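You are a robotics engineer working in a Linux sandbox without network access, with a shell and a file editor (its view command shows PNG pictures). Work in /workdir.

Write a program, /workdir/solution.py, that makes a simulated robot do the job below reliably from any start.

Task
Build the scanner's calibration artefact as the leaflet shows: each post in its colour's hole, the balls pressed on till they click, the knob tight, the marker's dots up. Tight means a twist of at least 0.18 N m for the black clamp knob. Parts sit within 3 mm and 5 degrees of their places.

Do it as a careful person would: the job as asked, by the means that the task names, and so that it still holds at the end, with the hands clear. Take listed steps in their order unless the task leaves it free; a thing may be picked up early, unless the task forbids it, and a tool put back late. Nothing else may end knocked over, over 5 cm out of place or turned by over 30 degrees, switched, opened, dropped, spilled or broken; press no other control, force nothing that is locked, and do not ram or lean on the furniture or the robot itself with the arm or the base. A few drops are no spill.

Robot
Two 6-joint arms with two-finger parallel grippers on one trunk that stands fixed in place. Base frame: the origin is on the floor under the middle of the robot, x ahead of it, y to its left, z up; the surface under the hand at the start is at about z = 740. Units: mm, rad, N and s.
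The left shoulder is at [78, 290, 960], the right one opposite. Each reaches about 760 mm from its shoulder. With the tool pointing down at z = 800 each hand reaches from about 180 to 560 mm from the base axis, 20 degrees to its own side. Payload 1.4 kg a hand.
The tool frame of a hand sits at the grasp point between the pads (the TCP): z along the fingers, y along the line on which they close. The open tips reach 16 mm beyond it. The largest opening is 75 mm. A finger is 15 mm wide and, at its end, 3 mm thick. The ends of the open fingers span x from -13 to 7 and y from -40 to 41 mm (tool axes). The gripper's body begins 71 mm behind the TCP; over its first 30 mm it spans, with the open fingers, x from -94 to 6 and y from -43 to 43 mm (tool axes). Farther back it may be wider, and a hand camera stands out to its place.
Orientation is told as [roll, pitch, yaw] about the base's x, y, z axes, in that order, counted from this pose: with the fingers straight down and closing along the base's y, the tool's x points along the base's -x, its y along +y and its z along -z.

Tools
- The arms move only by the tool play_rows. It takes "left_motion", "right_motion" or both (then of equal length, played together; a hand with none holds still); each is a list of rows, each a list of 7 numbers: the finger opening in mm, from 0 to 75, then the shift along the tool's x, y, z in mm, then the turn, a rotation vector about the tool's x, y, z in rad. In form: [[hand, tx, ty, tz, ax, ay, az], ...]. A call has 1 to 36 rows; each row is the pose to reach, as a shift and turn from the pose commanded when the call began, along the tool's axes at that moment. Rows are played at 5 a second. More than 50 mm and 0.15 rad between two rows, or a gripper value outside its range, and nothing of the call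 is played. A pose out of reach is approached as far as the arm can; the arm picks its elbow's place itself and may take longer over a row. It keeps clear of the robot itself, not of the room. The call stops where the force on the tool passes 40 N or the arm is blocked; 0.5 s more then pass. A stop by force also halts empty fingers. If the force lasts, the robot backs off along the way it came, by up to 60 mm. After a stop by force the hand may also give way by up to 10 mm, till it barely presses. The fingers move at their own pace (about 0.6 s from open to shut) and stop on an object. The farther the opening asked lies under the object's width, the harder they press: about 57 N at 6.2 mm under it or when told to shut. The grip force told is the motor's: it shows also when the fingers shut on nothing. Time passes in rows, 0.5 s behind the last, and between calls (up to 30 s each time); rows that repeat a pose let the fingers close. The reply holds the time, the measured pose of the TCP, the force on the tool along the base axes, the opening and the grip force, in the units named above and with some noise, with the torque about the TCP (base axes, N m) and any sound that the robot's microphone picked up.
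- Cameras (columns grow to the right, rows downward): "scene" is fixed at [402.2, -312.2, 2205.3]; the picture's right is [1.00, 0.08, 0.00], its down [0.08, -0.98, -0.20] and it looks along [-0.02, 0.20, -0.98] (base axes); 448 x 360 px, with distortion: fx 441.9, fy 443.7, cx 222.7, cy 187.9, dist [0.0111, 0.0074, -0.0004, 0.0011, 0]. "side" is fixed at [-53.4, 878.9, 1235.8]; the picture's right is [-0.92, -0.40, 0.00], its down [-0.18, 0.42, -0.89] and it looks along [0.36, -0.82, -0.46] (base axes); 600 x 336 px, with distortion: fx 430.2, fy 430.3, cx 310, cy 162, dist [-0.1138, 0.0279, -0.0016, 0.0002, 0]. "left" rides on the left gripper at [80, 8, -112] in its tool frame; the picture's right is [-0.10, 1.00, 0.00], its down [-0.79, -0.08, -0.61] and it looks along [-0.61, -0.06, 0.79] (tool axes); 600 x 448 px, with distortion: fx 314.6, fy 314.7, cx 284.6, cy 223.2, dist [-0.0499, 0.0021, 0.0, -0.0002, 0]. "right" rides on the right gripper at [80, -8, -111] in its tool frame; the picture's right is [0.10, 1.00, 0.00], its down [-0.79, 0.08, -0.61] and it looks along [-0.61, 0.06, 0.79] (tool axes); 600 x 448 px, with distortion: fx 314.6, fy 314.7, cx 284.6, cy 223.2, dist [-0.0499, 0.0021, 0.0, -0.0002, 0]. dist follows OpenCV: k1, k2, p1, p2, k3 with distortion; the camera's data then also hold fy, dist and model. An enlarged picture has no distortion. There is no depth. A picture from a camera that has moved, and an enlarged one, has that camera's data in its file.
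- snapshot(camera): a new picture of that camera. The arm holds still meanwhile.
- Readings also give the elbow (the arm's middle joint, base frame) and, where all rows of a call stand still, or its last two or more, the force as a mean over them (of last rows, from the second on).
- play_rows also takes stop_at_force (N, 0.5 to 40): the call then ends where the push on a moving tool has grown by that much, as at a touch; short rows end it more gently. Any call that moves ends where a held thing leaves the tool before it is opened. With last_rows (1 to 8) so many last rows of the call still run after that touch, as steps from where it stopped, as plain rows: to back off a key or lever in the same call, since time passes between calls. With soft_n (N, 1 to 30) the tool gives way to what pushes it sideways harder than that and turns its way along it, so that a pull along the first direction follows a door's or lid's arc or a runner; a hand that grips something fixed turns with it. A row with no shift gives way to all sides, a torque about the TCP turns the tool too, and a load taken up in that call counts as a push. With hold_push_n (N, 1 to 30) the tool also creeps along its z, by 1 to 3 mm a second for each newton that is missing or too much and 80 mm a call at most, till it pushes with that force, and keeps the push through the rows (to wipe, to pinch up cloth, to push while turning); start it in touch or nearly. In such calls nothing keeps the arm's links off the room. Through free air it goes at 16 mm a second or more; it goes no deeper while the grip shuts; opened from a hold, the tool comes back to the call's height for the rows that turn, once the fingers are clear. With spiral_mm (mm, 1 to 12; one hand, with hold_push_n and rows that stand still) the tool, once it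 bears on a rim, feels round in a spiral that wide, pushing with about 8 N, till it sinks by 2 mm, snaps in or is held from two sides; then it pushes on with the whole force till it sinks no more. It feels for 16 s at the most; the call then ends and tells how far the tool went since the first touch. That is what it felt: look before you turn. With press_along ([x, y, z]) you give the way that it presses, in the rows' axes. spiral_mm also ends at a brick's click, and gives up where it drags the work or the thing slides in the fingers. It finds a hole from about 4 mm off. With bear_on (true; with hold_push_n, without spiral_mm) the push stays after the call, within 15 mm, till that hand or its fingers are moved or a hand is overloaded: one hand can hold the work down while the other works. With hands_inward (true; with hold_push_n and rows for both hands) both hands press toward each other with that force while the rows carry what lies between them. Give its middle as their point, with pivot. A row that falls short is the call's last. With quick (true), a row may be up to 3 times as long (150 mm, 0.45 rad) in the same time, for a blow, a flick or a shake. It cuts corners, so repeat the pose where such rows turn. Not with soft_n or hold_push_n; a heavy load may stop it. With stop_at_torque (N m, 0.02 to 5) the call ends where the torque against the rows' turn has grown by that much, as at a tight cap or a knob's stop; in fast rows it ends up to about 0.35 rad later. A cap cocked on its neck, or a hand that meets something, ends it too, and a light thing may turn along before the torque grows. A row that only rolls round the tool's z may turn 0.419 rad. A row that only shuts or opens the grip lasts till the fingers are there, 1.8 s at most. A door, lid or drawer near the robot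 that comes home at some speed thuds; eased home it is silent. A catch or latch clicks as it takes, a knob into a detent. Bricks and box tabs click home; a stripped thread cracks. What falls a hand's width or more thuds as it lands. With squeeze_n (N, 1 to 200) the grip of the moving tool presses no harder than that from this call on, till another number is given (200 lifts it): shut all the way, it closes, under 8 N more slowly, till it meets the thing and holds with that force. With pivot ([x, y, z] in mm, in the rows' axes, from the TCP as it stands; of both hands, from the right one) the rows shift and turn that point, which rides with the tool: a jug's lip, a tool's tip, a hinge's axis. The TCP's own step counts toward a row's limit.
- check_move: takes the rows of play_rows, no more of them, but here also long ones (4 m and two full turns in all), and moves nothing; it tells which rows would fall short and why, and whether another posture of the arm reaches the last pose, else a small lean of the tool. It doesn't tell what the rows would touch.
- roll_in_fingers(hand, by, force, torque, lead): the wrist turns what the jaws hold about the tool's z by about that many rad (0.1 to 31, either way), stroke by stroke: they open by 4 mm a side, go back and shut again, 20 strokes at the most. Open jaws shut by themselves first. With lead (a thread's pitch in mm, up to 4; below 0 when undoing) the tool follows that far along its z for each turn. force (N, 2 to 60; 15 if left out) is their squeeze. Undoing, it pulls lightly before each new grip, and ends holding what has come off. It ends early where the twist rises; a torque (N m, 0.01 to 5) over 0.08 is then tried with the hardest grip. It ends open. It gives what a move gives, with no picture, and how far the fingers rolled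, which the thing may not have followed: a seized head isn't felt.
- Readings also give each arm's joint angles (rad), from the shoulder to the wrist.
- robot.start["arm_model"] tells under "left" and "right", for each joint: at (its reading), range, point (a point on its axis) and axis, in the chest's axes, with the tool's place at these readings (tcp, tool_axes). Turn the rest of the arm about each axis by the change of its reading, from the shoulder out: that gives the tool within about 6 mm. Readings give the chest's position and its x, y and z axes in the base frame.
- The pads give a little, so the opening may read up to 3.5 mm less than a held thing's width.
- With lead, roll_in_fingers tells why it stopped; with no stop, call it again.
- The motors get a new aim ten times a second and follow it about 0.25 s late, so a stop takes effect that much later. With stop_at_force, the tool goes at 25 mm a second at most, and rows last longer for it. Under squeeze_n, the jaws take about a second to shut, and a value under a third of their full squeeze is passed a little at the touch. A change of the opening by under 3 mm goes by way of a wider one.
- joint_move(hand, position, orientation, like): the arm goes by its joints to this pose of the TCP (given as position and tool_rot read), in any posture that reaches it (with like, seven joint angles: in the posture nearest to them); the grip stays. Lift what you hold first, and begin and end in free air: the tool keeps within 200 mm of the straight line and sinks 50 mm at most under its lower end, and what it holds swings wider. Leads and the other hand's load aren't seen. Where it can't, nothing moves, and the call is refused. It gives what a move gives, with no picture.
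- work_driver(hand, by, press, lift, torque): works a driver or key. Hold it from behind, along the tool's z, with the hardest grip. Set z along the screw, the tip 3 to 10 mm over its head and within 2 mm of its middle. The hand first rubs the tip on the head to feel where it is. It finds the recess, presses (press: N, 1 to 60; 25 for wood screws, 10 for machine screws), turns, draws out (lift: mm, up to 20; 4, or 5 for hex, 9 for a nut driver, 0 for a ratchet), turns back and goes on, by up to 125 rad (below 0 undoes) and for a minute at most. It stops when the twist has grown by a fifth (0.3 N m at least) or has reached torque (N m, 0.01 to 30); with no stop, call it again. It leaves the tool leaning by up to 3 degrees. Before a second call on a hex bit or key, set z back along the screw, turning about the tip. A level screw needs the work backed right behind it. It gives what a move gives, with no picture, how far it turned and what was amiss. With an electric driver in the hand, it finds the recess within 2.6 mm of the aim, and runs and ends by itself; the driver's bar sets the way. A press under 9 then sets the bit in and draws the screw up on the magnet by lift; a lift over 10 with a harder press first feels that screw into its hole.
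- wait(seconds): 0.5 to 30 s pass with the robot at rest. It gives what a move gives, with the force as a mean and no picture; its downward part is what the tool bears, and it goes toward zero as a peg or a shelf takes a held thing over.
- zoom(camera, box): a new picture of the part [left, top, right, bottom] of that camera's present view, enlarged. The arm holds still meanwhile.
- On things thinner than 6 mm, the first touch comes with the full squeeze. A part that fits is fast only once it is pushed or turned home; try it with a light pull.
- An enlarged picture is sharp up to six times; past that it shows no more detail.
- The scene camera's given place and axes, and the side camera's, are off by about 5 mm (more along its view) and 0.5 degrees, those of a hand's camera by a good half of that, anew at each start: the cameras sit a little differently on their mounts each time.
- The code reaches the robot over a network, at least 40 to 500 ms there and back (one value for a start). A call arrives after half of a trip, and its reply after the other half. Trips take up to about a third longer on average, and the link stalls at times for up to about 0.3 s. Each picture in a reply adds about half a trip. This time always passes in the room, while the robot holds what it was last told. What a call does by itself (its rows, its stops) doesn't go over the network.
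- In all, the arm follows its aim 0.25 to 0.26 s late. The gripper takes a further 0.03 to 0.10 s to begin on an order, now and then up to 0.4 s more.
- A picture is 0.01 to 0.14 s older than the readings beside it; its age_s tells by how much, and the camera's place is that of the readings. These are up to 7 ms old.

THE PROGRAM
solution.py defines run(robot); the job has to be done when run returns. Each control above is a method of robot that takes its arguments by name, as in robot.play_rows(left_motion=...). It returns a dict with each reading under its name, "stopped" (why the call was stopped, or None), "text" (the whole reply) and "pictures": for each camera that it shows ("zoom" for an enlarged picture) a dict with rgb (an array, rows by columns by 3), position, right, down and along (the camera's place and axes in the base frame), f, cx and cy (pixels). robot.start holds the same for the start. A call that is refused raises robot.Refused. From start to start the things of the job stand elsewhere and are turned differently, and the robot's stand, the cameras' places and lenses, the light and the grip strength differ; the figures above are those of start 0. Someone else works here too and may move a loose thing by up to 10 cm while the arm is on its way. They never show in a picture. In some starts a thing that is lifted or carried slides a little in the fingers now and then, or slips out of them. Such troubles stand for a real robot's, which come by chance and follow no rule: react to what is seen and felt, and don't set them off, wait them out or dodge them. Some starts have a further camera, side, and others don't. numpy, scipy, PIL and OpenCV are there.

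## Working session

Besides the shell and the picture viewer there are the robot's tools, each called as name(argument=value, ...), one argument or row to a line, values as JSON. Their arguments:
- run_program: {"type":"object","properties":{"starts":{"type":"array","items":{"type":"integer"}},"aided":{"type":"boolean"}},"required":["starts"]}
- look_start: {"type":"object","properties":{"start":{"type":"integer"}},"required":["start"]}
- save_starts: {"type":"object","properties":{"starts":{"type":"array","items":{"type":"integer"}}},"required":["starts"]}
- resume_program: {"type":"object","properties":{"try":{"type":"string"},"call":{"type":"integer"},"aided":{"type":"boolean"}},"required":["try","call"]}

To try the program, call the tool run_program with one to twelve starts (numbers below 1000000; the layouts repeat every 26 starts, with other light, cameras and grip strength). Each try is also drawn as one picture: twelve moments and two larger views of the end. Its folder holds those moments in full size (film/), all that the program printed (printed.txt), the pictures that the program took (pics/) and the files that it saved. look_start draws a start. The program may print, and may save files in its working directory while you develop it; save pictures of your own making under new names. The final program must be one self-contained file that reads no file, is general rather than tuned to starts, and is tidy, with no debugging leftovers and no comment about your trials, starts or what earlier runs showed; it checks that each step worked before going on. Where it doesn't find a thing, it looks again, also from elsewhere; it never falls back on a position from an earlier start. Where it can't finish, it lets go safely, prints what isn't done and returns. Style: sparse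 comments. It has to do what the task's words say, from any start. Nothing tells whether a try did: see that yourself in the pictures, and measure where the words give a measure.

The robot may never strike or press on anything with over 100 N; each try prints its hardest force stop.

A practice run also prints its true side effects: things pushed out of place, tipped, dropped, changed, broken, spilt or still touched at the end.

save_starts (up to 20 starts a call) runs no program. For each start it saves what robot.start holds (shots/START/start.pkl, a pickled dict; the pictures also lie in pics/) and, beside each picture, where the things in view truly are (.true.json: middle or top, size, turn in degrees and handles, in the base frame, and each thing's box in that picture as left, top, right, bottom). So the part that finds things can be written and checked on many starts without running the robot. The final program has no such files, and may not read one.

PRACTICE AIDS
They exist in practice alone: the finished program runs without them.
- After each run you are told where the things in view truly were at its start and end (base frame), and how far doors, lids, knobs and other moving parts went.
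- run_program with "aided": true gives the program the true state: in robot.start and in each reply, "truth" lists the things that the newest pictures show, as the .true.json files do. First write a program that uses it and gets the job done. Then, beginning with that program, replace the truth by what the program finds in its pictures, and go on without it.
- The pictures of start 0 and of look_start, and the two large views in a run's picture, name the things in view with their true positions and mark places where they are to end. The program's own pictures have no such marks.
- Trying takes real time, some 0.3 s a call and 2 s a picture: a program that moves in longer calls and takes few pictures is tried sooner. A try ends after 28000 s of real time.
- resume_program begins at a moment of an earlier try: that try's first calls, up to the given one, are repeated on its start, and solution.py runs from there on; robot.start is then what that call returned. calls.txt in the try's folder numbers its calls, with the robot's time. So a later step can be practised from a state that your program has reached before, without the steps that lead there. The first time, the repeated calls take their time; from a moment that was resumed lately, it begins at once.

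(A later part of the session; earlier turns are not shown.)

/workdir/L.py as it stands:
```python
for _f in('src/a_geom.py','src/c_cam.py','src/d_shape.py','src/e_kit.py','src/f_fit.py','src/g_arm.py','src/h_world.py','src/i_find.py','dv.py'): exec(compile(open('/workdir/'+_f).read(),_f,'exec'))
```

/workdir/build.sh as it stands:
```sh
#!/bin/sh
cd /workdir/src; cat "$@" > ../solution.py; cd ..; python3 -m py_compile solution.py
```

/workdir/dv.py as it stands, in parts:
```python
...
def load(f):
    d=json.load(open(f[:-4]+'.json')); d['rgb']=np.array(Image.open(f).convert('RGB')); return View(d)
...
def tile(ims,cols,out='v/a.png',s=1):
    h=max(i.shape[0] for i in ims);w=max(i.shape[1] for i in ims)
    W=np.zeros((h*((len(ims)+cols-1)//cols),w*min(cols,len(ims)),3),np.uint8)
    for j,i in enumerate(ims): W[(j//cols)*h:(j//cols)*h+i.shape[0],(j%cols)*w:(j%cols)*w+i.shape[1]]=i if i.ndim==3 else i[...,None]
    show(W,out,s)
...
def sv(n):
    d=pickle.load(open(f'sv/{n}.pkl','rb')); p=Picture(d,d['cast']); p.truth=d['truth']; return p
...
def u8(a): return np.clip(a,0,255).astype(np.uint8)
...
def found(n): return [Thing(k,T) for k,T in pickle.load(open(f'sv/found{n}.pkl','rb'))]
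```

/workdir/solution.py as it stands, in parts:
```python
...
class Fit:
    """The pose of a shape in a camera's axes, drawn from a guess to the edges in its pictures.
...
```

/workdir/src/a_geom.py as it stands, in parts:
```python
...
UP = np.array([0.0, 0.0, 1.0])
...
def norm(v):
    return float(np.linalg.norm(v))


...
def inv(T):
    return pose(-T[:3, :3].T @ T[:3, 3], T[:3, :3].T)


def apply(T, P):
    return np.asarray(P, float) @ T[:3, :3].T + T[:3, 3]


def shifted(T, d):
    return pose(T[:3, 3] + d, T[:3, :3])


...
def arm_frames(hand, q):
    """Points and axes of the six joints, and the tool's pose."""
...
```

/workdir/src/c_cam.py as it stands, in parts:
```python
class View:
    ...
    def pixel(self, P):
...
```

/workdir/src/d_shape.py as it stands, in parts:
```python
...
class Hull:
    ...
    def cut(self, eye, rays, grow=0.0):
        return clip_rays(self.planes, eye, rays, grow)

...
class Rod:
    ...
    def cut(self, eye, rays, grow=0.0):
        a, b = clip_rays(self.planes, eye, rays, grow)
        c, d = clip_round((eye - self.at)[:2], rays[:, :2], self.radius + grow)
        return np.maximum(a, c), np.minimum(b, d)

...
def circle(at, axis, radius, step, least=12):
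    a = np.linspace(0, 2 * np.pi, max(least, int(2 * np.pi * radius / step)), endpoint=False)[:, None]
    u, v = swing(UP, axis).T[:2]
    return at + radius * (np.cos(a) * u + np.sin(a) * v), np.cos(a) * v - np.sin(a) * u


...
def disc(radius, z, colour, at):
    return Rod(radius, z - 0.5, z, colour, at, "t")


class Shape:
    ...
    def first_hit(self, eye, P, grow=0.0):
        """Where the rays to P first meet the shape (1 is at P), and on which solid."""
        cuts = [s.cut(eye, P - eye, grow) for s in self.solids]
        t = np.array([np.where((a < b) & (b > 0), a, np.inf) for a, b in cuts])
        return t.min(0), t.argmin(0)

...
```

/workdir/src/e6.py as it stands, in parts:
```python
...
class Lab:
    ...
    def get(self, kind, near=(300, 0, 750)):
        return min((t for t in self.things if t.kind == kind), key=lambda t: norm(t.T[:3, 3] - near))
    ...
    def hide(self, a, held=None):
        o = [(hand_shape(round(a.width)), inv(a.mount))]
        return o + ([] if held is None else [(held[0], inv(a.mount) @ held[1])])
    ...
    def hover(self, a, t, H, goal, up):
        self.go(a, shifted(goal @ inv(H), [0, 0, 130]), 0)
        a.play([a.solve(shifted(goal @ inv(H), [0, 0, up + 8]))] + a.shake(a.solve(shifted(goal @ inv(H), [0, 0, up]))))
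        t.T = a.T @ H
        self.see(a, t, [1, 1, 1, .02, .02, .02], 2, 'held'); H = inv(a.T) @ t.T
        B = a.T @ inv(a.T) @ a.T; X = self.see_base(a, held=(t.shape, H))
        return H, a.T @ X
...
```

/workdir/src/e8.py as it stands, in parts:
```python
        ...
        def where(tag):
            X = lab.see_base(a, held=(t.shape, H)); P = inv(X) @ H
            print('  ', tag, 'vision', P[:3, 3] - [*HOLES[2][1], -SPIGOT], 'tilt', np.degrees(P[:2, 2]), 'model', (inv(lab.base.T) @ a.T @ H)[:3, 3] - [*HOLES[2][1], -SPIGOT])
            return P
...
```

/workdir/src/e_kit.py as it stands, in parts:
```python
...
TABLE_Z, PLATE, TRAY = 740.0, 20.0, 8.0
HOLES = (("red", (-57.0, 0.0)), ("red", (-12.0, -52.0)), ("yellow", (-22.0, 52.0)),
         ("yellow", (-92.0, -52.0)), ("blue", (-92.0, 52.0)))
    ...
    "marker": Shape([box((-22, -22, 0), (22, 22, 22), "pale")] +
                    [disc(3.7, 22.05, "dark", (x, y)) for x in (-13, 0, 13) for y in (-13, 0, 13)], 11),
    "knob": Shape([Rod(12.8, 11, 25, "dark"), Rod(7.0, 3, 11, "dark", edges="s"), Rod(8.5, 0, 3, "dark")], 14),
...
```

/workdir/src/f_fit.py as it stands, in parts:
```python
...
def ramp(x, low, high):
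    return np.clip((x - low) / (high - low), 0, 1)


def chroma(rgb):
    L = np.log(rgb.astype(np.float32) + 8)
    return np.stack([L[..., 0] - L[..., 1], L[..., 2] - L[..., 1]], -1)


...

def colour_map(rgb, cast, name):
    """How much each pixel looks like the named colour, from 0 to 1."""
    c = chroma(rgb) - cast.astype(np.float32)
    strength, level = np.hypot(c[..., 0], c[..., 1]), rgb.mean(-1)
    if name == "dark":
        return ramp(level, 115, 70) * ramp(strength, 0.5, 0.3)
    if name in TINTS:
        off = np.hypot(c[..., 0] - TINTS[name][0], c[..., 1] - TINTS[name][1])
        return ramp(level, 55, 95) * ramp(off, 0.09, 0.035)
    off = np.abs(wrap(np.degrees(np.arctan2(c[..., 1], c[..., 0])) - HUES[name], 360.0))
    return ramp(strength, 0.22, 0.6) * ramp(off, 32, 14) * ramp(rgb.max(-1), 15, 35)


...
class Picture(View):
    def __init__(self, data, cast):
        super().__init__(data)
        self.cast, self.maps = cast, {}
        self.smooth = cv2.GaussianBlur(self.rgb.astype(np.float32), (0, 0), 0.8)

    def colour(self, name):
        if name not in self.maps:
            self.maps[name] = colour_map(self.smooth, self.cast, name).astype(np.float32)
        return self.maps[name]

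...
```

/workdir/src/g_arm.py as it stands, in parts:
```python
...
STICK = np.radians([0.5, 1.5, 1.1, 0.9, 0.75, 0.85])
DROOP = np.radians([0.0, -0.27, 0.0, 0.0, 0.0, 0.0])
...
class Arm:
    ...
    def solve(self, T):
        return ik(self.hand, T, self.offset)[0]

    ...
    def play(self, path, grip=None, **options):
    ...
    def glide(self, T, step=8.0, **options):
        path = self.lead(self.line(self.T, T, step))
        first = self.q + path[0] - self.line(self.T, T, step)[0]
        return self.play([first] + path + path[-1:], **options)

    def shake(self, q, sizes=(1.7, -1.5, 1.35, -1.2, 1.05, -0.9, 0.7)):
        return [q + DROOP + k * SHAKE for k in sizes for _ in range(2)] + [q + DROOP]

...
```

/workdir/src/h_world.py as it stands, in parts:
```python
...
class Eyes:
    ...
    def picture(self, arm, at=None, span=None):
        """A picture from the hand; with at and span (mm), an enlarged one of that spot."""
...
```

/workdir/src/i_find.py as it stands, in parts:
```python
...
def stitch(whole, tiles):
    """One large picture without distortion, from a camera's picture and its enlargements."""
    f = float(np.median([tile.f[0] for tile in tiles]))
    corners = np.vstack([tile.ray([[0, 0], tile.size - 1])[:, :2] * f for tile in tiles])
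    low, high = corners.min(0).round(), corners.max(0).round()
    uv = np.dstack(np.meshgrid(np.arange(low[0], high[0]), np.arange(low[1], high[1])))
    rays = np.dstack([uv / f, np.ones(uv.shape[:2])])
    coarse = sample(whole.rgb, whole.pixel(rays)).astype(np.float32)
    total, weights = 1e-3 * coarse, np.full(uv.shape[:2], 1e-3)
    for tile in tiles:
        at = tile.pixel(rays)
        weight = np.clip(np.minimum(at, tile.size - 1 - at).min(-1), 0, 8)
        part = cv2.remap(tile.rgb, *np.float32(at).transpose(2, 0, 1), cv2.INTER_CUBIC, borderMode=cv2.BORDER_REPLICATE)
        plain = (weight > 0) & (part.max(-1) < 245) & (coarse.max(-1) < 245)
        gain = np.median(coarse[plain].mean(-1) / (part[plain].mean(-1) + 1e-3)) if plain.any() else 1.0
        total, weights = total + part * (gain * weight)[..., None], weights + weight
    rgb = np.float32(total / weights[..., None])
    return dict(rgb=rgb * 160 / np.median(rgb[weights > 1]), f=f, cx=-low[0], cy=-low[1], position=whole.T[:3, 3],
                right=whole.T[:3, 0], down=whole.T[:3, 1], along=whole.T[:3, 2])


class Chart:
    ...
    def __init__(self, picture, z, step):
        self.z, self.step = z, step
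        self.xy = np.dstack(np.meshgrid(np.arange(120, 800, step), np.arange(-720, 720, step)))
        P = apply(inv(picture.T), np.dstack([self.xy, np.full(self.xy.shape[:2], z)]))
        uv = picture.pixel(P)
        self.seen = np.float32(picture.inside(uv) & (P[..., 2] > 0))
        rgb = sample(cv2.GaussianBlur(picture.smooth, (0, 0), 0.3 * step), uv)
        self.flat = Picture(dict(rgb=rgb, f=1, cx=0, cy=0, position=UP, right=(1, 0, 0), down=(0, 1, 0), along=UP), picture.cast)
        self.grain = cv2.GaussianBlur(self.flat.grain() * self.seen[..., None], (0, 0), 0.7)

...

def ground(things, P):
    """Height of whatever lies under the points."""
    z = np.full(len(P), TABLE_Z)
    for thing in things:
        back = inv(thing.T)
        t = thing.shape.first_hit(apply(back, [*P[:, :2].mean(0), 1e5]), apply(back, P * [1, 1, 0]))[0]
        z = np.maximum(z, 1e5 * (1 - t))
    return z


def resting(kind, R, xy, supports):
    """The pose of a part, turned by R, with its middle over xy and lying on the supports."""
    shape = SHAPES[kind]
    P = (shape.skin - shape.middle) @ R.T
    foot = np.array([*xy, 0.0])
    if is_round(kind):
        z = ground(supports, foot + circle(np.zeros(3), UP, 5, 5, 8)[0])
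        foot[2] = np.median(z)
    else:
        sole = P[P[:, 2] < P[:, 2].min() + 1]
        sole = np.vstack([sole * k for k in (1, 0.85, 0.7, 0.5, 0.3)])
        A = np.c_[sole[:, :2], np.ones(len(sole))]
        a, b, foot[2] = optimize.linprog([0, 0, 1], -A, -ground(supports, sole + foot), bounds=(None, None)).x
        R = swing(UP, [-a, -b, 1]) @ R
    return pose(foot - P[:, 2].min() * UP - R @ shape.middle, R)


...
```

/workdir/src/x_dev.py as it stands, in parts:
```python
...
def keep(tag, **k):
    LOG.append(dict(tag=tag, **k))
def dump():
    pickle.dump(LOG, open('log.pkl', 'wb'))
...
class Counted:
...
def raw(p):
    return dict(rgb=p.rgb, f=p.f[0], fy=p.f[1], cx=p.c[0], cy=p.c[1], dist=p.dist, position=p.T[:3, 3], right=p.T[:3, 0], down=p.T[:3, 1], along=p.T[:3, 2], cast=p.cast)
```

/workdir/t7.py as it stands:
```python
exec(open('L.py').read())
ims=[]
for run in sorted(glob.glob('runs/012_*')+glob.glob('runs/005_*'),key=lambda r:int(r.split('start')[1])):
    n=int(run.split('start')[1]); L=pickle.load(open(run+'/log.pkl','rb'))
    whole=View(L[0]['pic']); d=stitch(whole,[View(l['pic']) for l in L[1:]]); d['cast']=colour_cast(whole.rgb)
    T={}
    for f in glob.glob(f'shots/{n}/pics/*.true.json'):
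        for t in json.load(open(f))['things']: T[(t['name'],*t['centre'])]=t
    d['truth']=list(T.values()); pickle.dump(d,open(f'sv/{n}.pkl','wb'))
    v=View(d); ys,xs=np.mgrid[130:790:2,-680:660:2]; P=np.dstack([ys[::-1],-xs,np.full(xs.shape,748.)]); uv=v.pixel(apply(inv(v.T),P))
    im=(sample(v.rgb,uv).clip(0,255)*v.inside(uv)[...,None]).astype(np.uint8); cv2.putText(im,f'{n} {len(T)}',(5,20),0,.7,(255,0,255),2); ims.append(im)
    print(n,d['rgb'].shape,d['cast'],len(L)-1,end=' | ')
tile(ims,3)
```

View /workdir/start0/pics/000_side.png

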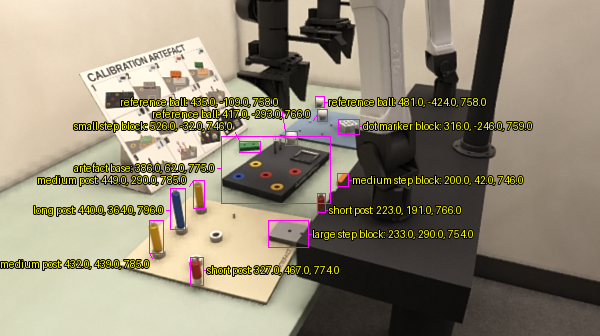

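```bash
cd /workdir && cat > src/e11.py <<'EOF'

def run(robot):
    robot = Counted(robot); rng = np.random.default_rng(0)
    try:
        lab = Lab.load(robot, '/workdir/runs/009_start17/hover.pkl'); H, goal = lab.more['H'], lab.more['goal']
        a = lab.arms['left']
        a.play(a.shake(a.solve(shifted(goal, [0, 0, 30]) @ inv(H))))
        q0, c0 = a.q.copy(), a.aim.copy()
        m = np.array([0, 0, 0, 1, 1, 0.])
        for name, prof in (('fast', [-3, -3, 0, 0]), ('slow', [-3, -3, -2, -1, 0, 0]), ('near', [-2.2, -2.2, 0]), ('creep', [-3, -3, -1, -.6, -.3, 0]),
                           ('shake', [k for k in (1.7, -1.5, 1.35, -1.2, 1.05, -0.9, 0.7) for _ in range(2)] + [0])):
            E = []
            for i in range(7):
                d = np.radians(rng.uniform(-.5, .5, 6)) * m
                c = c0 + d + (STICK * m if name != 'shake' else 0)
                a.play([c + k * STICK * m for k in prof])
                E.append(np.degrees(a.q - q0 - d))
            E = np.array(E); print(name, 'mean', E.mean(0), 'sd', E.std(0), E[:, 3], E[:, 4])
        m = np.array([1, 1, 1, 1, 1, 1.])
        s = np.array([1, 1, -1, -1, 1, 1.])
        for name, prof in (('all fast', [-3.5, -3.5, 0, 0]), ('all slow', [-3.5, -3.5, -2, -1, 0, 0])):
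            E = []
            for i in range(7):
                d = np.radians(rng.uniform(-.3, .3, 6)) * m
                c = c0 + d + STICK * s
                a.play([c + k * STICK * s for k in prof])
                E.append(np.degrees(a.q - q0 - d))
            E = np.array(E); print(name, 'mean', E.mean(0), 'sd', E.std(0))
    finally:
        dump()
EOF
./build.sh $(cat lib.txt) e11.py
```

```text
(no output)
```

resume_program(
  try="009_start17",
  call=29,
  aided=true,
)

```text
start 17: the program ran to its end; ended at 171 s after 50 calls; force stops 0; side effects: ca post3 is still touched; picture: runs/013_start17/film.png
truly, at the start (base frame, mm): artefact base middle [418.0, 71.0, 775.0], turned 171.0 degrees; long post middle [432.0, 305.0, 796.0], turned -90.0 degrees; medium post middle [432.0, 380.0, 785.0], turned -90.0 degrees; short post middle [565.0, 365.0, 766.0], turned -71.0 degrees; medium post middle [432.0, 230.0, 785.0], turned -90.0 degrees; short post middle [328.0, 418.0, 774.0], turned -84.0 degrees; large step block middle [224.0, 74.0, 746.0], turned 0.0 degrees; medium step block middle [278.0, 491.0, 746.0], turned -14.0 degrees; small step block middle [316.0, -207.0, 754.0], turned 162.0 degrees; dot marker block middle [437.0, -496.0, 751.0], turned -6.0 degrees; reference ball middle [285.0, -115.0, 758.0], turned 83.0 degrees; reference ball middle [191.0, -142.0, 758.0], turned -93.0 degrees; reference ball middle [374.0, -456.0, 758.0], turned -79.0 degrees; reference ball middle [288.0, -434.0, 758.0], turned -116.0 degrees; reference ball middle [526.0, -246.0, 758.0], turned 50.0 degrees; black clamp knob middle [221.0, -11.0, 752.0], turned 7.0 degrees
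truly, at the end (base frame, mm): artefact base middle [418.0, 71.0, 775.0], turned 171.0 degrees; long post middle [432.0, 305.0, 796.0], turned -90.0 degrees; medium post middle [432.0, 380.0, 785.0], turned -90.0 degrees; short post middle [565.0, 365.0, 766.0], turned -71.0 degrees; medium post middle [434.0, 18.0, 817.0], turned -117.0 degrees; short post middle [328.0, 418.0, 774.0], turned -84.0 degrees; large step block middle [224.0, 74.0, 746.0], turned 0.0 degrees; medium step block middle [278.0, 491.0, 746.0], turned -14.0 degrees; small step block middle [316.0, -207.0, 754.0], turned 162.0 degrees; dot marker block middle [437.0, -496.0, 751.0], turned -6.0 degrees; reference ball middle [285.0, -115.0, 758.0], turned 83.0 degrees; reference ball middle [191.0, -142.0, 758.0], turned -93.0 degrees; reference ball middle [374.0, -456.0, 758.0], turned -79.0 degrees; reference ball middle [288.0, -434.0, 758.0], turned -116.0 degrees; reference ball middle [526.0, -246.0, 758.0], turned 50.0 degrees; black clamp knob middle [221.0, -11.0, 752.0], turned 7.0 degrees
fast mean [ 0.05  0.03 -0.15  0.1   0.13 -0.04] sd [0.07 0.05 0.11 0.24 0.09 0.04] [-0.07  0.26  0.2  -0.24  0.23 -0.16  0.47] [0.2  0.01 0.28 0.15 0.13 0.08 0.02]
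slow mean [ 0.06  0.   -0.29 -0.14  0.04  0.01] sd [0.07 0.04 0.1  0.17 0.12 0.04] [-0.3  -0.19 -0.01 -0.21  0.09 -0.4   0.07] [ 0.12  0.15 -0.15  0.22 -0.05  0.01 -0.02]
near mean [ 0.05  0.03 -0.62  0.27  0.07 -0.01] sd [0.08 0.04 0.13 0.14 0.19 0.06] [0.1  0.42 0.21 0.4  0.05 0.27 0.43] [ 0.3  -0.25  0.01  0.11 -0.08  0.04  0.35]
creep mean [ 0.12  0.03 -0.74  0.1   0.12  0.  ] sd [0.04 0.03 0.06 0.21 0.11 0.04] [-0.2  -0.16  0.12  0.11  0.05  0.4   0.36] [ 0.05  0.08  0.18  0.21  0.04 -0.05  0.32]
shake mean [ 0.13  0.01 -0.84  0.3   0.17  0.04] sd [0.06 0.02 0.08 0.04 0.06 0.03] [0.34 0.31 0.24 0.33 0.24 0.3  0.35] [0.25 0.22 0.25 0.15 0.15 0.08 0.09]
all fast mean [ 0.15  0.39 -1.25  0.03 -0.01  0.12] sd [0.11 0.27 0.66 0.42 0.11 0.11]
all slow mean [ 0.01  0.03 -0.66  0.02 -0.02 -0.02] sd [0.07 0.2  0.33 0.16 0.08 0.1 ]
```

```bash
cd /workdir && cat > src/e12.py <<'EOF'

SIZES = [k for k in (1.7, -1.5, 1.35, -1.2, 1.05, -0.9, 0.7) for _ in range(2)] + [0]
KK = np.array([80, 80, 80, 10, 10, 10.]) * 1000
def point_jac(a, p):
    pts, ax, _ = arm_frames(a.hand, a.joints + a.offset)
    return np.vstack([np.cross(ax, p - pts).T, ax.T])
def rel(lab, a, t, H, hole, tag, full=True):
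    t.T = a.T @ H
    if full:
        p = lab.eyes.picture(a, t.middle, 2 * t.shape.reach + 18)
        f = Fit([p], t.shape, inv(a.mount) @ H, [1, 1, 1, .02, .02, .02], lab.hide(a), search=2)
        keep('held', pic=raw(p), X=f.T, kind=t.kind, support=f.support, guess=inv(a.mount) @ H, hand=a.hand, mount=a.mount, width=a.width, note=tag)
        H = a.mount @ f.T
    p = lab.eyes.picture(a); o = lab.hide(a, (t.shape, H))
    f = Fit([p], lab.base.shape, inv(p.T) @ lab.base.T, [3] * 3 + [0.015] * 3, o, search=6)
    keep('base', pic=raw(p), X=f.T, support=f.support, hand=a.hand, mount=a.mount, width=a.width, H=H, kind=t.kind, note=tag)
    B = p.T @ f.T
    return H, apply(B, hole), B
def run(robot):
    robot = Counted(robot); rng = np.random.default_rng(0)
    try:
        lab = Lab.load(robot, '/workdir/runs/009_start17/hover.pkl'); H, goal = lab.more['H'], lab.more['goal']
        a = lab.arms['left']; t = lab.get('yellow post', (450, 200, 750)); hole = [*HOLES[2][1], 0]
        m = np.array([0, 0, 0, 1, 1, 0.])
        for trial in range(6):
            off = np.r_[rng.uniform(-1.5, 1.5, 2), 0]
            T = shifted(goal, off + [0, 0, 13 + 7]) @ inv(H)
            a.glide(shifted(T, [0, 0, 25])); a.glide(T)
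            a.aim0 = c = a.q + DROOP
            a.play([c + k * STICK * m for k in SIZES])
            for look in range(4):
                H, g, B = rel(lab, a, t, H, hole, 'hover', look == 0)
                e = g - (a.T @ H)[:3, 3]
                def need():
                    foot = (a.T @ H)[:3, 3]; J = point_jac(a, foot)
                    dq = np.zeros(6); dq[[1, 3, 4]] = np.linalg.solve(J[:3, [1, 3, 4]], g - foot - [0, 0, 1.5])
                    return dq, (J[:3] @ (dq * m)), J
                dq, d, J = need(); print(f' look {look} e={e} need={d}', end=';')
                if norm(d) < 0.5: break
                for k in range(4):
                    c = c + dq * m; a.play([c + k * STICK * m for k in SIZES]); dq, d, J = need(); print(f' {norm(d):.1f}', end='')
                    if norm(d) < 0.35: break
                print()
            q0 = a.q.copy(); down = np.array([0, 1., 0, 0, 0, 0]); more = 6 / abs(J[2, 1])
            a.play([c + down * STICK[1] * 0.8] + [c + down * (STICK[1] + (dq[1] + more) * s) for s in (0.25, 0.5, 0.75, 1, 1)])
            print('\n peck', (a.T @ H)[:3, 3] - g, 'dq', np.degrees(a.q - q0), end=' ')
            for F in (4, 8):
                q0 = a.q.copy(); J = point_jac(a, (a.T @ H)[:3, 3]); c = q0 + DROOP + J[:3].T @ [0, 0, -F] / KK
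                a.play([c + k * STICK * m for k in SIZES[::2]] + [c]); print('press', (a.T @ H)[:3, 3] - g, end=' ')
            H, g, B = rel(lab, a, t, H, hole, 'in'); P = inv(B) @ a.T @ H
            print('vision', P[:3, 3] - hole, 'tilt', np.degrees(P[:2, 2]))
            a.play([a.q + DROOP])
    finally:
        dump()
EOF
./build.sh $(cat lib.txt) e12.py
```

```text
(no output)
```

resume_program(
  try="009_start17",
  call=29,
  aided=true,
)

```text
start 17: the program ran to its end; ended at 495 s after 163 calls; force stops 0; side effects: ca post3 is still touched; picture: runs/014_start17/film.png
truly, at the start (base frame, mm): artefact base middle [418.0, 71.0, 775.0], turned 171.0 degrees; long post middle [432.0, 305.0, 796.0], turned -90.0 degrees; medium post middle [432.0, 380.0, 785.0], turned -90.0 degrees; short post middle [565.0, 365.0, 766.0], turned -71.0 degrees; medium post middle [432.0, 230.0, 785.0], turned -90.0 degrees; short post middle [328.0, 418.0, 774.0], turned -84.0 degrees; large step block middle [224.0, 74.0, 746.0], turned 0.0 degrees; medium step block middle [278.0, 491.0, 746.0], turned -14.0 degrees; small step block middle [316.0, -207.0, 754.0], turned 162.0 degrees; dot marker block middle [437.0, -496.0, 751.0], turned -6.0 degrees; reference ball middle [285.0, -115.0, 758.0], turned 83.0 degrees; reference ball middle [191.0, -142.0, 758.0], turned -93.0 degrees; reference ball middle [374.0, -456.0, 758.0], turned -79.0 degrees; reference ball middle [288.0, -434.0, 758.0], turned -116.0 degrees; reference ball middle [526.0, -246.0, 758.0], turned 50.0 degrees; black clamp knob middle [221.0, -11.0, 752.0], turned 7.0 degrees
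truly, at the end (base frame, mm): artefact base middle [418.0, 71.0, 775.0], turned 171.0 degrees; long post middle [432.0, 305.0, 796.0], turned -90.0 degrees; medium post middle [432.0, 380.0, 785.0], turned -90.0 degrees; short post middle [565.0, 365.0, 766.0], turned -71.0 degrees; medium post middle [432.0, 16.0, 791.0], turned -116.0 degrees; short post middle [328.0, 418.0, 774.0], turned -84.0 degrees; large step block middle [224.0, 74.0, 746.0], turned 0.0 degrees; medium step block middle [278.0, 491.0, 746.0], turned -14.0 degrees; small step block middle [316.0, -207.0, 754.0], turned 162.0 degrees; dot marker block middle [437.0, -496.0, 751.0], turned -6.0 degrees; reference ball middle [285.0, -115.0, 758.0], turned 83.0 degrees; reference ball middle [191.0, -142.0, 758.0], turned -93.0 degrees; reference ball middle [374.0, -456.0, 758.0], turned -79.0 degrees; reference ball middle [288.0, -434.0, 758.0], turned -116.0 degrees; reference ball middle [526.0, -246.0, 758.0], turned 50.0 degrees; black clamp knob middle [221.0, -11.0, 752.0], turned 7.0 degrees
look 1 e=[-3.46  0.95 -5.01] need=[-1.26 -0.74 -0.07]; 1.7 1.5 0.6 1.4
 look 2 e=[-1.2   1.04 -4.8 ] need=[ 1.01 -0.65  0.13]; 1.3 0.4 2.2 2.0
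 look 3 e=[-2.07 -0.59 -4.84] need=[ 0.14 -2.3   0.16]; 0.5 2.4 2.1 2.4

 peck [ 1.26 -1.03 -5.7 ] dq [-0.07  1.5   0.01 -0.31  0.02 -0.06] press [ 1.4  -0.25 -6.89] press [ -0.08  -1.11 -14.15] vision [ -0.69   0.45 -13.5 ] tilt [-0.47  0.06]
 look 0 e=[ 2.27 -2.77 -4.64] need=[ 4.61 -4.57  0.62]; 0.7 1.6 0.9 1.2
 look 1 e=[-3.2   1.48 -5.36] need=[-0.89 -0.29 -0.07]; 1.1 0.6 1.5 2.1
 look 2 e=[-3.4   2.42 -4.83] need=[-1.32  0.82 -0.2 ]; 2.4 1.8 1.0 2.5
 look 3 e=[-0.84  0.5  -4.69] need=[ 1.34 -1.19  0.2 ]; 1.0 2.1 0.5 1.8

 peck [ 0.42 -1.91 -2.37] dq [-0.06  1.1  -0.09 -0.26 -0.09 -0.06] press [ 1.14 -0.66 -4.35] press [  0.48  -0.69 -10.78] vision [ -0.59   0.25 -10.59] tilt [0.11 0.12]
 look 0 e=[ 1.74 -4.33 -4.45] need=[ 4.05 -6.09  0.7 ]; 0.9 1.7 1.1 0.7
 look 1 e=[-2.22  0.99 -5.1 ] need=[ 0.07 -0.74  0.07]; 3.4 2.7 1.1 1.2
 look 2 e=[-2.7   1.8  -4.97] need=[-0.5   0.14 -0.06]; 1.6 3.4 2.6 1.4
 look 3 e=[-2.22  0.83 -4.82] need=[-0.04 -0.84  0.07]; 2.3 0.8 1.3 3.6

 peck [ 1.99 -3.29 -0.83] dq [ 0.01  0.79  0.11 -0.15  0.05  0.01] press [ 1.4  -4.09 -0.41] press [  0.46  -1.03 -10.01] vision [-0.37  0.31 -9.99] tilt [-0.48 -0.8 ]
 look 0 e=[ 0.76 -4.8  -5.42] need=[ 3.38 -6.8   0.67]; 1.3 0.5 1.0 2.0
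 look 1 e=[ 0.04  2.15 -5.73] need=[2.56 0.22 0.18]; 1.8 3.8 2.7 1.6
 look 2 e=[-2.9   3.58 -6.2 ] need=[-0.37  1.64 -0.19]; 0.6 0.9 2.0 1.9
 look 3 e=[-3.81  2.86 -5.62] need=[-1.48  1.09 -0.24]; 0.9 2.6 2.2 1.4

 peck [ 0.94 -0.11 -5.56] dq [-0.    1.48  0.1  -0.83 -0.01 -0.  ] press [ 1.18  0.36 -6.06] press [  0.33   0.62 -13.93] vision [ -0.66   0.58 -13.47] tilt [-0.44 -0.66]
 look 0 e=[ 0.81 -6.16 -4.28] need=[ 3.06 -7.86  0.64]; 1.9 1.6 1.9 1.3
 look 1 e=[-1.95  1.74 -5.18] need=[ 0.35 -0.    0.03];
 peck [-0.02 -1.75 -2.77] dq [ 0.12  1.01  0.25 -0.57  0.11  0.01] press [ 1.08 -0.   -4.86] press [ -0.05  -0.6  -13.43] vision [ -0.72   0.4  -13.09] tilt [-0.56 -0.58]
 look 0 e=[ 1.69 -4.05 -3.22] need=[ 3.54 -5.46  0.6 ]; 1.9 0.6 0.4 1.2
 look 1 e=[-2.9   1.83 -4.34] need=[-0.94  0.33 -0.11]; 1.8 1.2 2.0 1.1
 look 2 e=[-3.16  1.36 -4.53] need=[-1.12 -0.19 -0.09]; 2.2 0.5 1.5 2.9
 look 3 e=[-4.02  3.44 -5.02] need=[-1.93  1.85 -0.34]; 0.3

 peck [ 0.25  0.19 -2.5 ] dq [-0.    0.95  0.06 -0.21  0.04  0.  ] press [ 0.53  0.55 -2.69] press [ 0.15  0.46 -8.76] vision [-0.83  0.35 -8.95] tilt [-0.59 -0.29]
```

```bash
cd /workdir
python3 - <<'EOF'
import re
s=open('src/f_fit.py').read()
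s=s.replace('''def colour_map(rgb, cast, name):
    """How much each pixel looks like the named colour, from 0 to 1."""
    c = chroma(rgb) - cast.astype(np.float32)
    strength, level = np.hypot(c[..., 0], c[..., 1]), rgb.mean(-1)
''','''def colour_map(rgb, cast, gain, name):
    """How much each pixel looks like the named colour, from 0 to 1."""
    c = chroma(rgb) - cast.astype(np.float32)
    strength, level = np.hypot(c[..., 0], c[..., 1]), gain * rgb.mean(-1)
''')
s=s.replace('''        return ramp(level, 55, 95) * ramp(off, 0.09, 0.035)
''','''        glare = ramp(rgb.min(-1), 232, 246) * (name == "pale")
        return np.maximum(ramp(level, 55, 95) * ramp(off, 0.09, 0.035), glare)
''')
s=s.replace('''        self.cast, self.maps = cast, {}
''','''        self.cast, self.gain, self.maps = cast, data.get("gain", 1.0), {}
''').replace("colour_map(self.smooth, self.cast, name)","colour_map(self.smooth, self.cast, self.gain, name)")
open('src/f_fit.py','w').write(s)
s=open('src/i_find.py').read()
s=s.replace('''dict(rgb=rgb * 160 / np.median(rgb[weights > 1]), f=f, cx=-low[0], cy=-low[1], position=whole.T[:3, 3],
                right=''','''dict(rgb=rgb, gain=160 / np.median(rgb[weights > 1]), f=f, cx=-low[0], cy=-low[1],
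                position=whole.T[:3, 3], right=''')
s=s.replace('''Picture(dict(rgb=rgb, f=1, cx=0, cy=0, position=UP, right=(1, 0, 0), down=(0, 1, 0), along=UP), picture.cast)''','''Picture(dict(rgb=rgb, gain=picture.gain, f=1, cx=0, cy=0, position=UP,
                                 right=(1, 0, 0), down=(0, 1, 0), along=UP), picture.cast)''')
s=s.replace('''def ground(things, P):
    """Height of whatever lies under the points."""
    z = np.full(len(P), TABLE_Z)
    for thing in things:
        back = inv(thing.T)
        t = thing.shape.first_hit(apply(back, [*P[:, :2].mean(0), 1e5]), apply(back, P * [1, 1, 0]))[0]
        z = np.maximum(z, 1e5 * (1 - t))
    return z
''','''def ground(things, P, solids=None):
    """Height of whatever lies under the points; solids=1 leaves out what stands up from a plate."""
    z = np.full(len(P), TABLE_Z)
    for thing in things:
        back = inv(thing.T)
        eye = apply(back, [*P[:, :2].mean(0), 1e5])
        for solid in thing.shape.solids[:solids]:
            enter, leave = solid.cut(eye, apply(back, P * [1, 1, 0]) - eye)
            z = np.where(enter < leave, np.maximum(z, 1e5 * (1 - enter)), z)
    return z
''')
s=s.replace("z = ground(supports, foot + circle(np.zeros(3), UP, 5, 5, 8)[0])","z = ground(supports, foot + circle(np.zeros(3), UP, 5, 5, 8)[0], 1)")
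open('src/i_find.py','w').write(s)
s=open('src/e_kit.py').read()
s=s.replace('disc(3.7, 22.05, "dark", (x, y))','disc(3.7, 22.05, None, (x, y))')
open('src/e_kit.py','w').write(s)
EOF
python3 t7.py >/dev/null; OMP_NUM_THREADS=1 python3 t10.py
```

```text
0 27s lea 32(31) bei 60(26) blu 67(0) bas 77(16) gre 56(21) ora 78(24) gre 67(17) kno 67(26) mar 46(13) red 56/53(33) yel 68/65(16) blu 18(10) bal 68/64/49/44/41(30)
    shift [ 6.73 -3.29] yaw -0.1 res max 16.0 (long post) mean 2.2 tilt errs []
1 28s lea 49(7) bei 62(31) blu 74(0) bas 62(20) gre 71(27) ora 78(23) gre 63(19) kno 30(25) mar 75(11) red 51/50(20) yel 67/54(22) blu 25(14) bal 67/51/49/48/43(33)
    shift [-9.98  1.99] yaw -0.4 res max 5.2 (reference ball) mean 2.4 tilt errs [('medium step block', -4), ('reference ball', -67)]
2 27s lea 57(18) bei 36(0) blu 57(0) bas 73(21) gre 65(26) ora 69(26) gre 65(18) kno 66(30) mar 68(15) red 53/51(24) yel 63/61(15) blu 10(7) bal 61/44/44/44/43(38)
    shift [-1.83 -1.82] yaw -0.5 res max 18.6 (long post) mean 3.3 tilt errs [('reference ball', -66)]
3 27s lea 36(21) bei 74(40) blu 55(0) bas 70(23) gre 79(32) ora 75(23) gre 64(17) kno 55(28) mar 68(20) red 53/52(16) yel 57/45(29) blu 28(24) bal 71/69/52/49/47(37)
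    shift [ 8.23 -1.76] yaw -0.1 res max 2.0 (reference ball) mean 0.8 tilt errs [('reference ball', -110)]
4 26s lea 36(0) bei 45(18) blu 59(0) bas 78(23) gre 45(18) ora 79(24) gre 65(17) kno 52(30) mar 63(12) red 49/48(21) yel 56/47(33) blu 26(20) bal 66/63/61/40/39(39)
    shift [-6.54 -5.17] yaw -0.4 res max 1.8 (large step block) mean 0.7 tilt errs [('large step block', -7)]
5 26s lea 50(29) bei 60(27) blu 55(25) bas 75(21) gre 59(24) ora 71(23) gre 68(16) kno 57(24) mar 76(14) red 50/48(26) yel 63/60(15) blu 15(9) bal 74/50/49/46/44(34)
    shift [-13.38   0.14] yaw 0.1 res max 15.7 (long post) mean 2.2 tilt errs []
7 27s lea 55(27) bei 58(23) blu 62(18) bas 74(23) gre 54(18) ora 72(24) gre 67(20) kno 56(21) mar 61(14) red 50/48(23) yel 63/63(28) blu 42(14) bal 55/55/42/41/37(31)
    shift [-6.04  0.93] yaw 0.3 res max 1.3 (reference ball) mean 0.5 tilt errs []
8 31s lea 33(31) bei 54(18) blu 60(0) bas 75(24) gre 61(24) ora 68(22) gre 61(17) kno 72(34) mar 75(17) red 49/49(25) yel 62/58(28) blu 19(16) bal 64/55/46/44/44(36)
    shift [-1.03  6.06] yaw 1.4 res max 294.8 (long post) mean 37.8 tilt errs []
9 29s lea 42(16) bei 48(0) blu 44(0) bas 78(23) gre 54(22) ora 68(22) gre 66(18) kno 30(30) mar 71(15) red 57/56(26) yel 68/66(12) blu 17(7) bal 59/57/49/49/45(33)
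    shift [11.4  3.4] yaw -1.2 res max 217.8 (black clamp knob) mean 27.8 tilt errs [('reference ball', -67)]
10 28s lea 32(5) bei 40(0) blu 37(0) bas 71(20) gre 39(15) ora 71(22) gre 69(19) kno 52(27) mar 58(12) red 50/46(24) yel 65/56(29) blu 14(0) bal 48/43/38/36/33(33)
    shift [-5.04 -4.84] yaw 0.8 res max 132.2 (reference ball) mean 16.8 tilt errs [('large step block', -7), ('reference ball', -90)]
12 26s lea 44(16) bei 19(13) blu 47(29) bas 67(20) gre 48(21) ora 67(22) gre 74(21) kno 65(28) mar 42(11) red 52/49(31) yel 61/60(14) blu 16(7) bal 48/48/47/42/36(32)
    shift [-14.58  10.04] yaw 0.4 res max 16.0 (long post) mean 2.3 tilt errs [('medium step block', 3)]
13 26s lea 28(20) bei 52(16) blu 50(0) bas 72(18) gre 58(23) ora 74(25) gre 71(20) kno 46(24) mar 50(13) red 58/48(25) yel 65/55(28) blu 22(21) bal 50/45/41/41/40(40)
    shift [ 0.56 -6.5 ] yaw -1.1 res max 113.6 (reference ball) mean 14.5 tilt errs []
14 28s lea 41(23) bei 59(0) blu 64(36) bas 74(24) gre 62(26) ora 74(25) gre 67(16) kno 57(28) mar 68(12) red 57/48(22) yel 56/55(30) blu 14(10) bal 65/59/57/45/38(38)
    shift [ 7.44 -2.87] yaw -1.3 res max 185.3 (reference ball) mean 24.4 tilt errs []
15 26s lea 43(0) bei 69(26) blu 54(0) bas 56(21) gre 73(30) ora 77(24) gre 67(20) kno 55(35) mar 75(12) red 60/57(17) yel 62/57(30) blu 25(18) bal 78/71/71/51/49(40)
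    shift [ -2.48 -10.41] yaw -1.1 res max 171.0 (long post) mean 21.9 tilt errs []
18 26s lea 43(0) bei 52(0) blu 44(23) bas 78(22) gre 56(21) ora 77(22) gre 64(20) kno 54(30) mar 69(15) red 59/55(41) yel 62/56(29) blu 23(15) bal 79/73/53/50/49(34)
    shift [-6.37 -4.17] yaw -0.6 res max 290.5 (long post) mean 36.4 tilt errs [('dot marker block', -6)]
19 26s lea 43(24) bei 55(29) blu 63(36) bas 75(22) gre 71(25) ora 79(28) gre 71(19) kno 67(27) mar 53(16) red 53/50(20) yel 63/59(27) blu 25(14) bal 65/61/50/46/45(41)
    shift [-11.34  -2.77] yaw 0.6 res max 3.5 (dot marker block) mean 1.0 tilt errs [('dot marker block', 12)]
```

```bash
cd /workdir && cat > t11.py <<'EOF'
exec(open('L.py').read())
ims=[]
def crop(p,im,P,r=40,s=3):
    uv=p.pixel(apply(inv(p.T),P)); return cv2.resize(cv2.getRectSubPix(im,(2*r,2*r),tuple(map(float,uv))),None,fx=s,fy=s,interpolation=cv2.INTER_CUBIC)
for n,name in [(0,'long post'),(2,'long post'),(8,'long post'),(18,'long post'),(9,'black clamp knob'),(1,'black clamp knob')]:
    p=sv(n); t=[t for t in p.truth if t['name']==name][0]
    ims.append([crop(p,u8(p.rgb),t['centre'],32),crop(p,u8(255*np.dstack([p.colour('pale'),p.colour('dark'),p.colour('blue')])),t['centre'],32)])
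    if 'post' in name: uv=p.pixel(apply(inv(p.T),t['centre'])).astype(int)
out=[i[0] for i in ims]+[i[1] for i in ims]
for n in (10,13,14):
    p=sv(n); F=[t for t in found(n) if t.kind=='ball']; base=[t for t in found(n) if t.kind=='base'][0]; d=np.r_[base.T[:2,3]-p.truth[0]['centre'][:2],0]
    B=[np.array(t['centre'])+d for t in p.truth if 'ball' in t['name']]
    miss=max(B,key=lambda b:min(norm(b-f.middle) for f in F)); false=max(F,key=lambda f:min(norm(b-f.middle) for b in B))
    out+=[crop(p,u8(p.rgb),miss,32),crop(p,u8(p.rgb),false.middle,32)]
tile(out,6)
EOF
python3 t11.py
```

```text
(no output)
```

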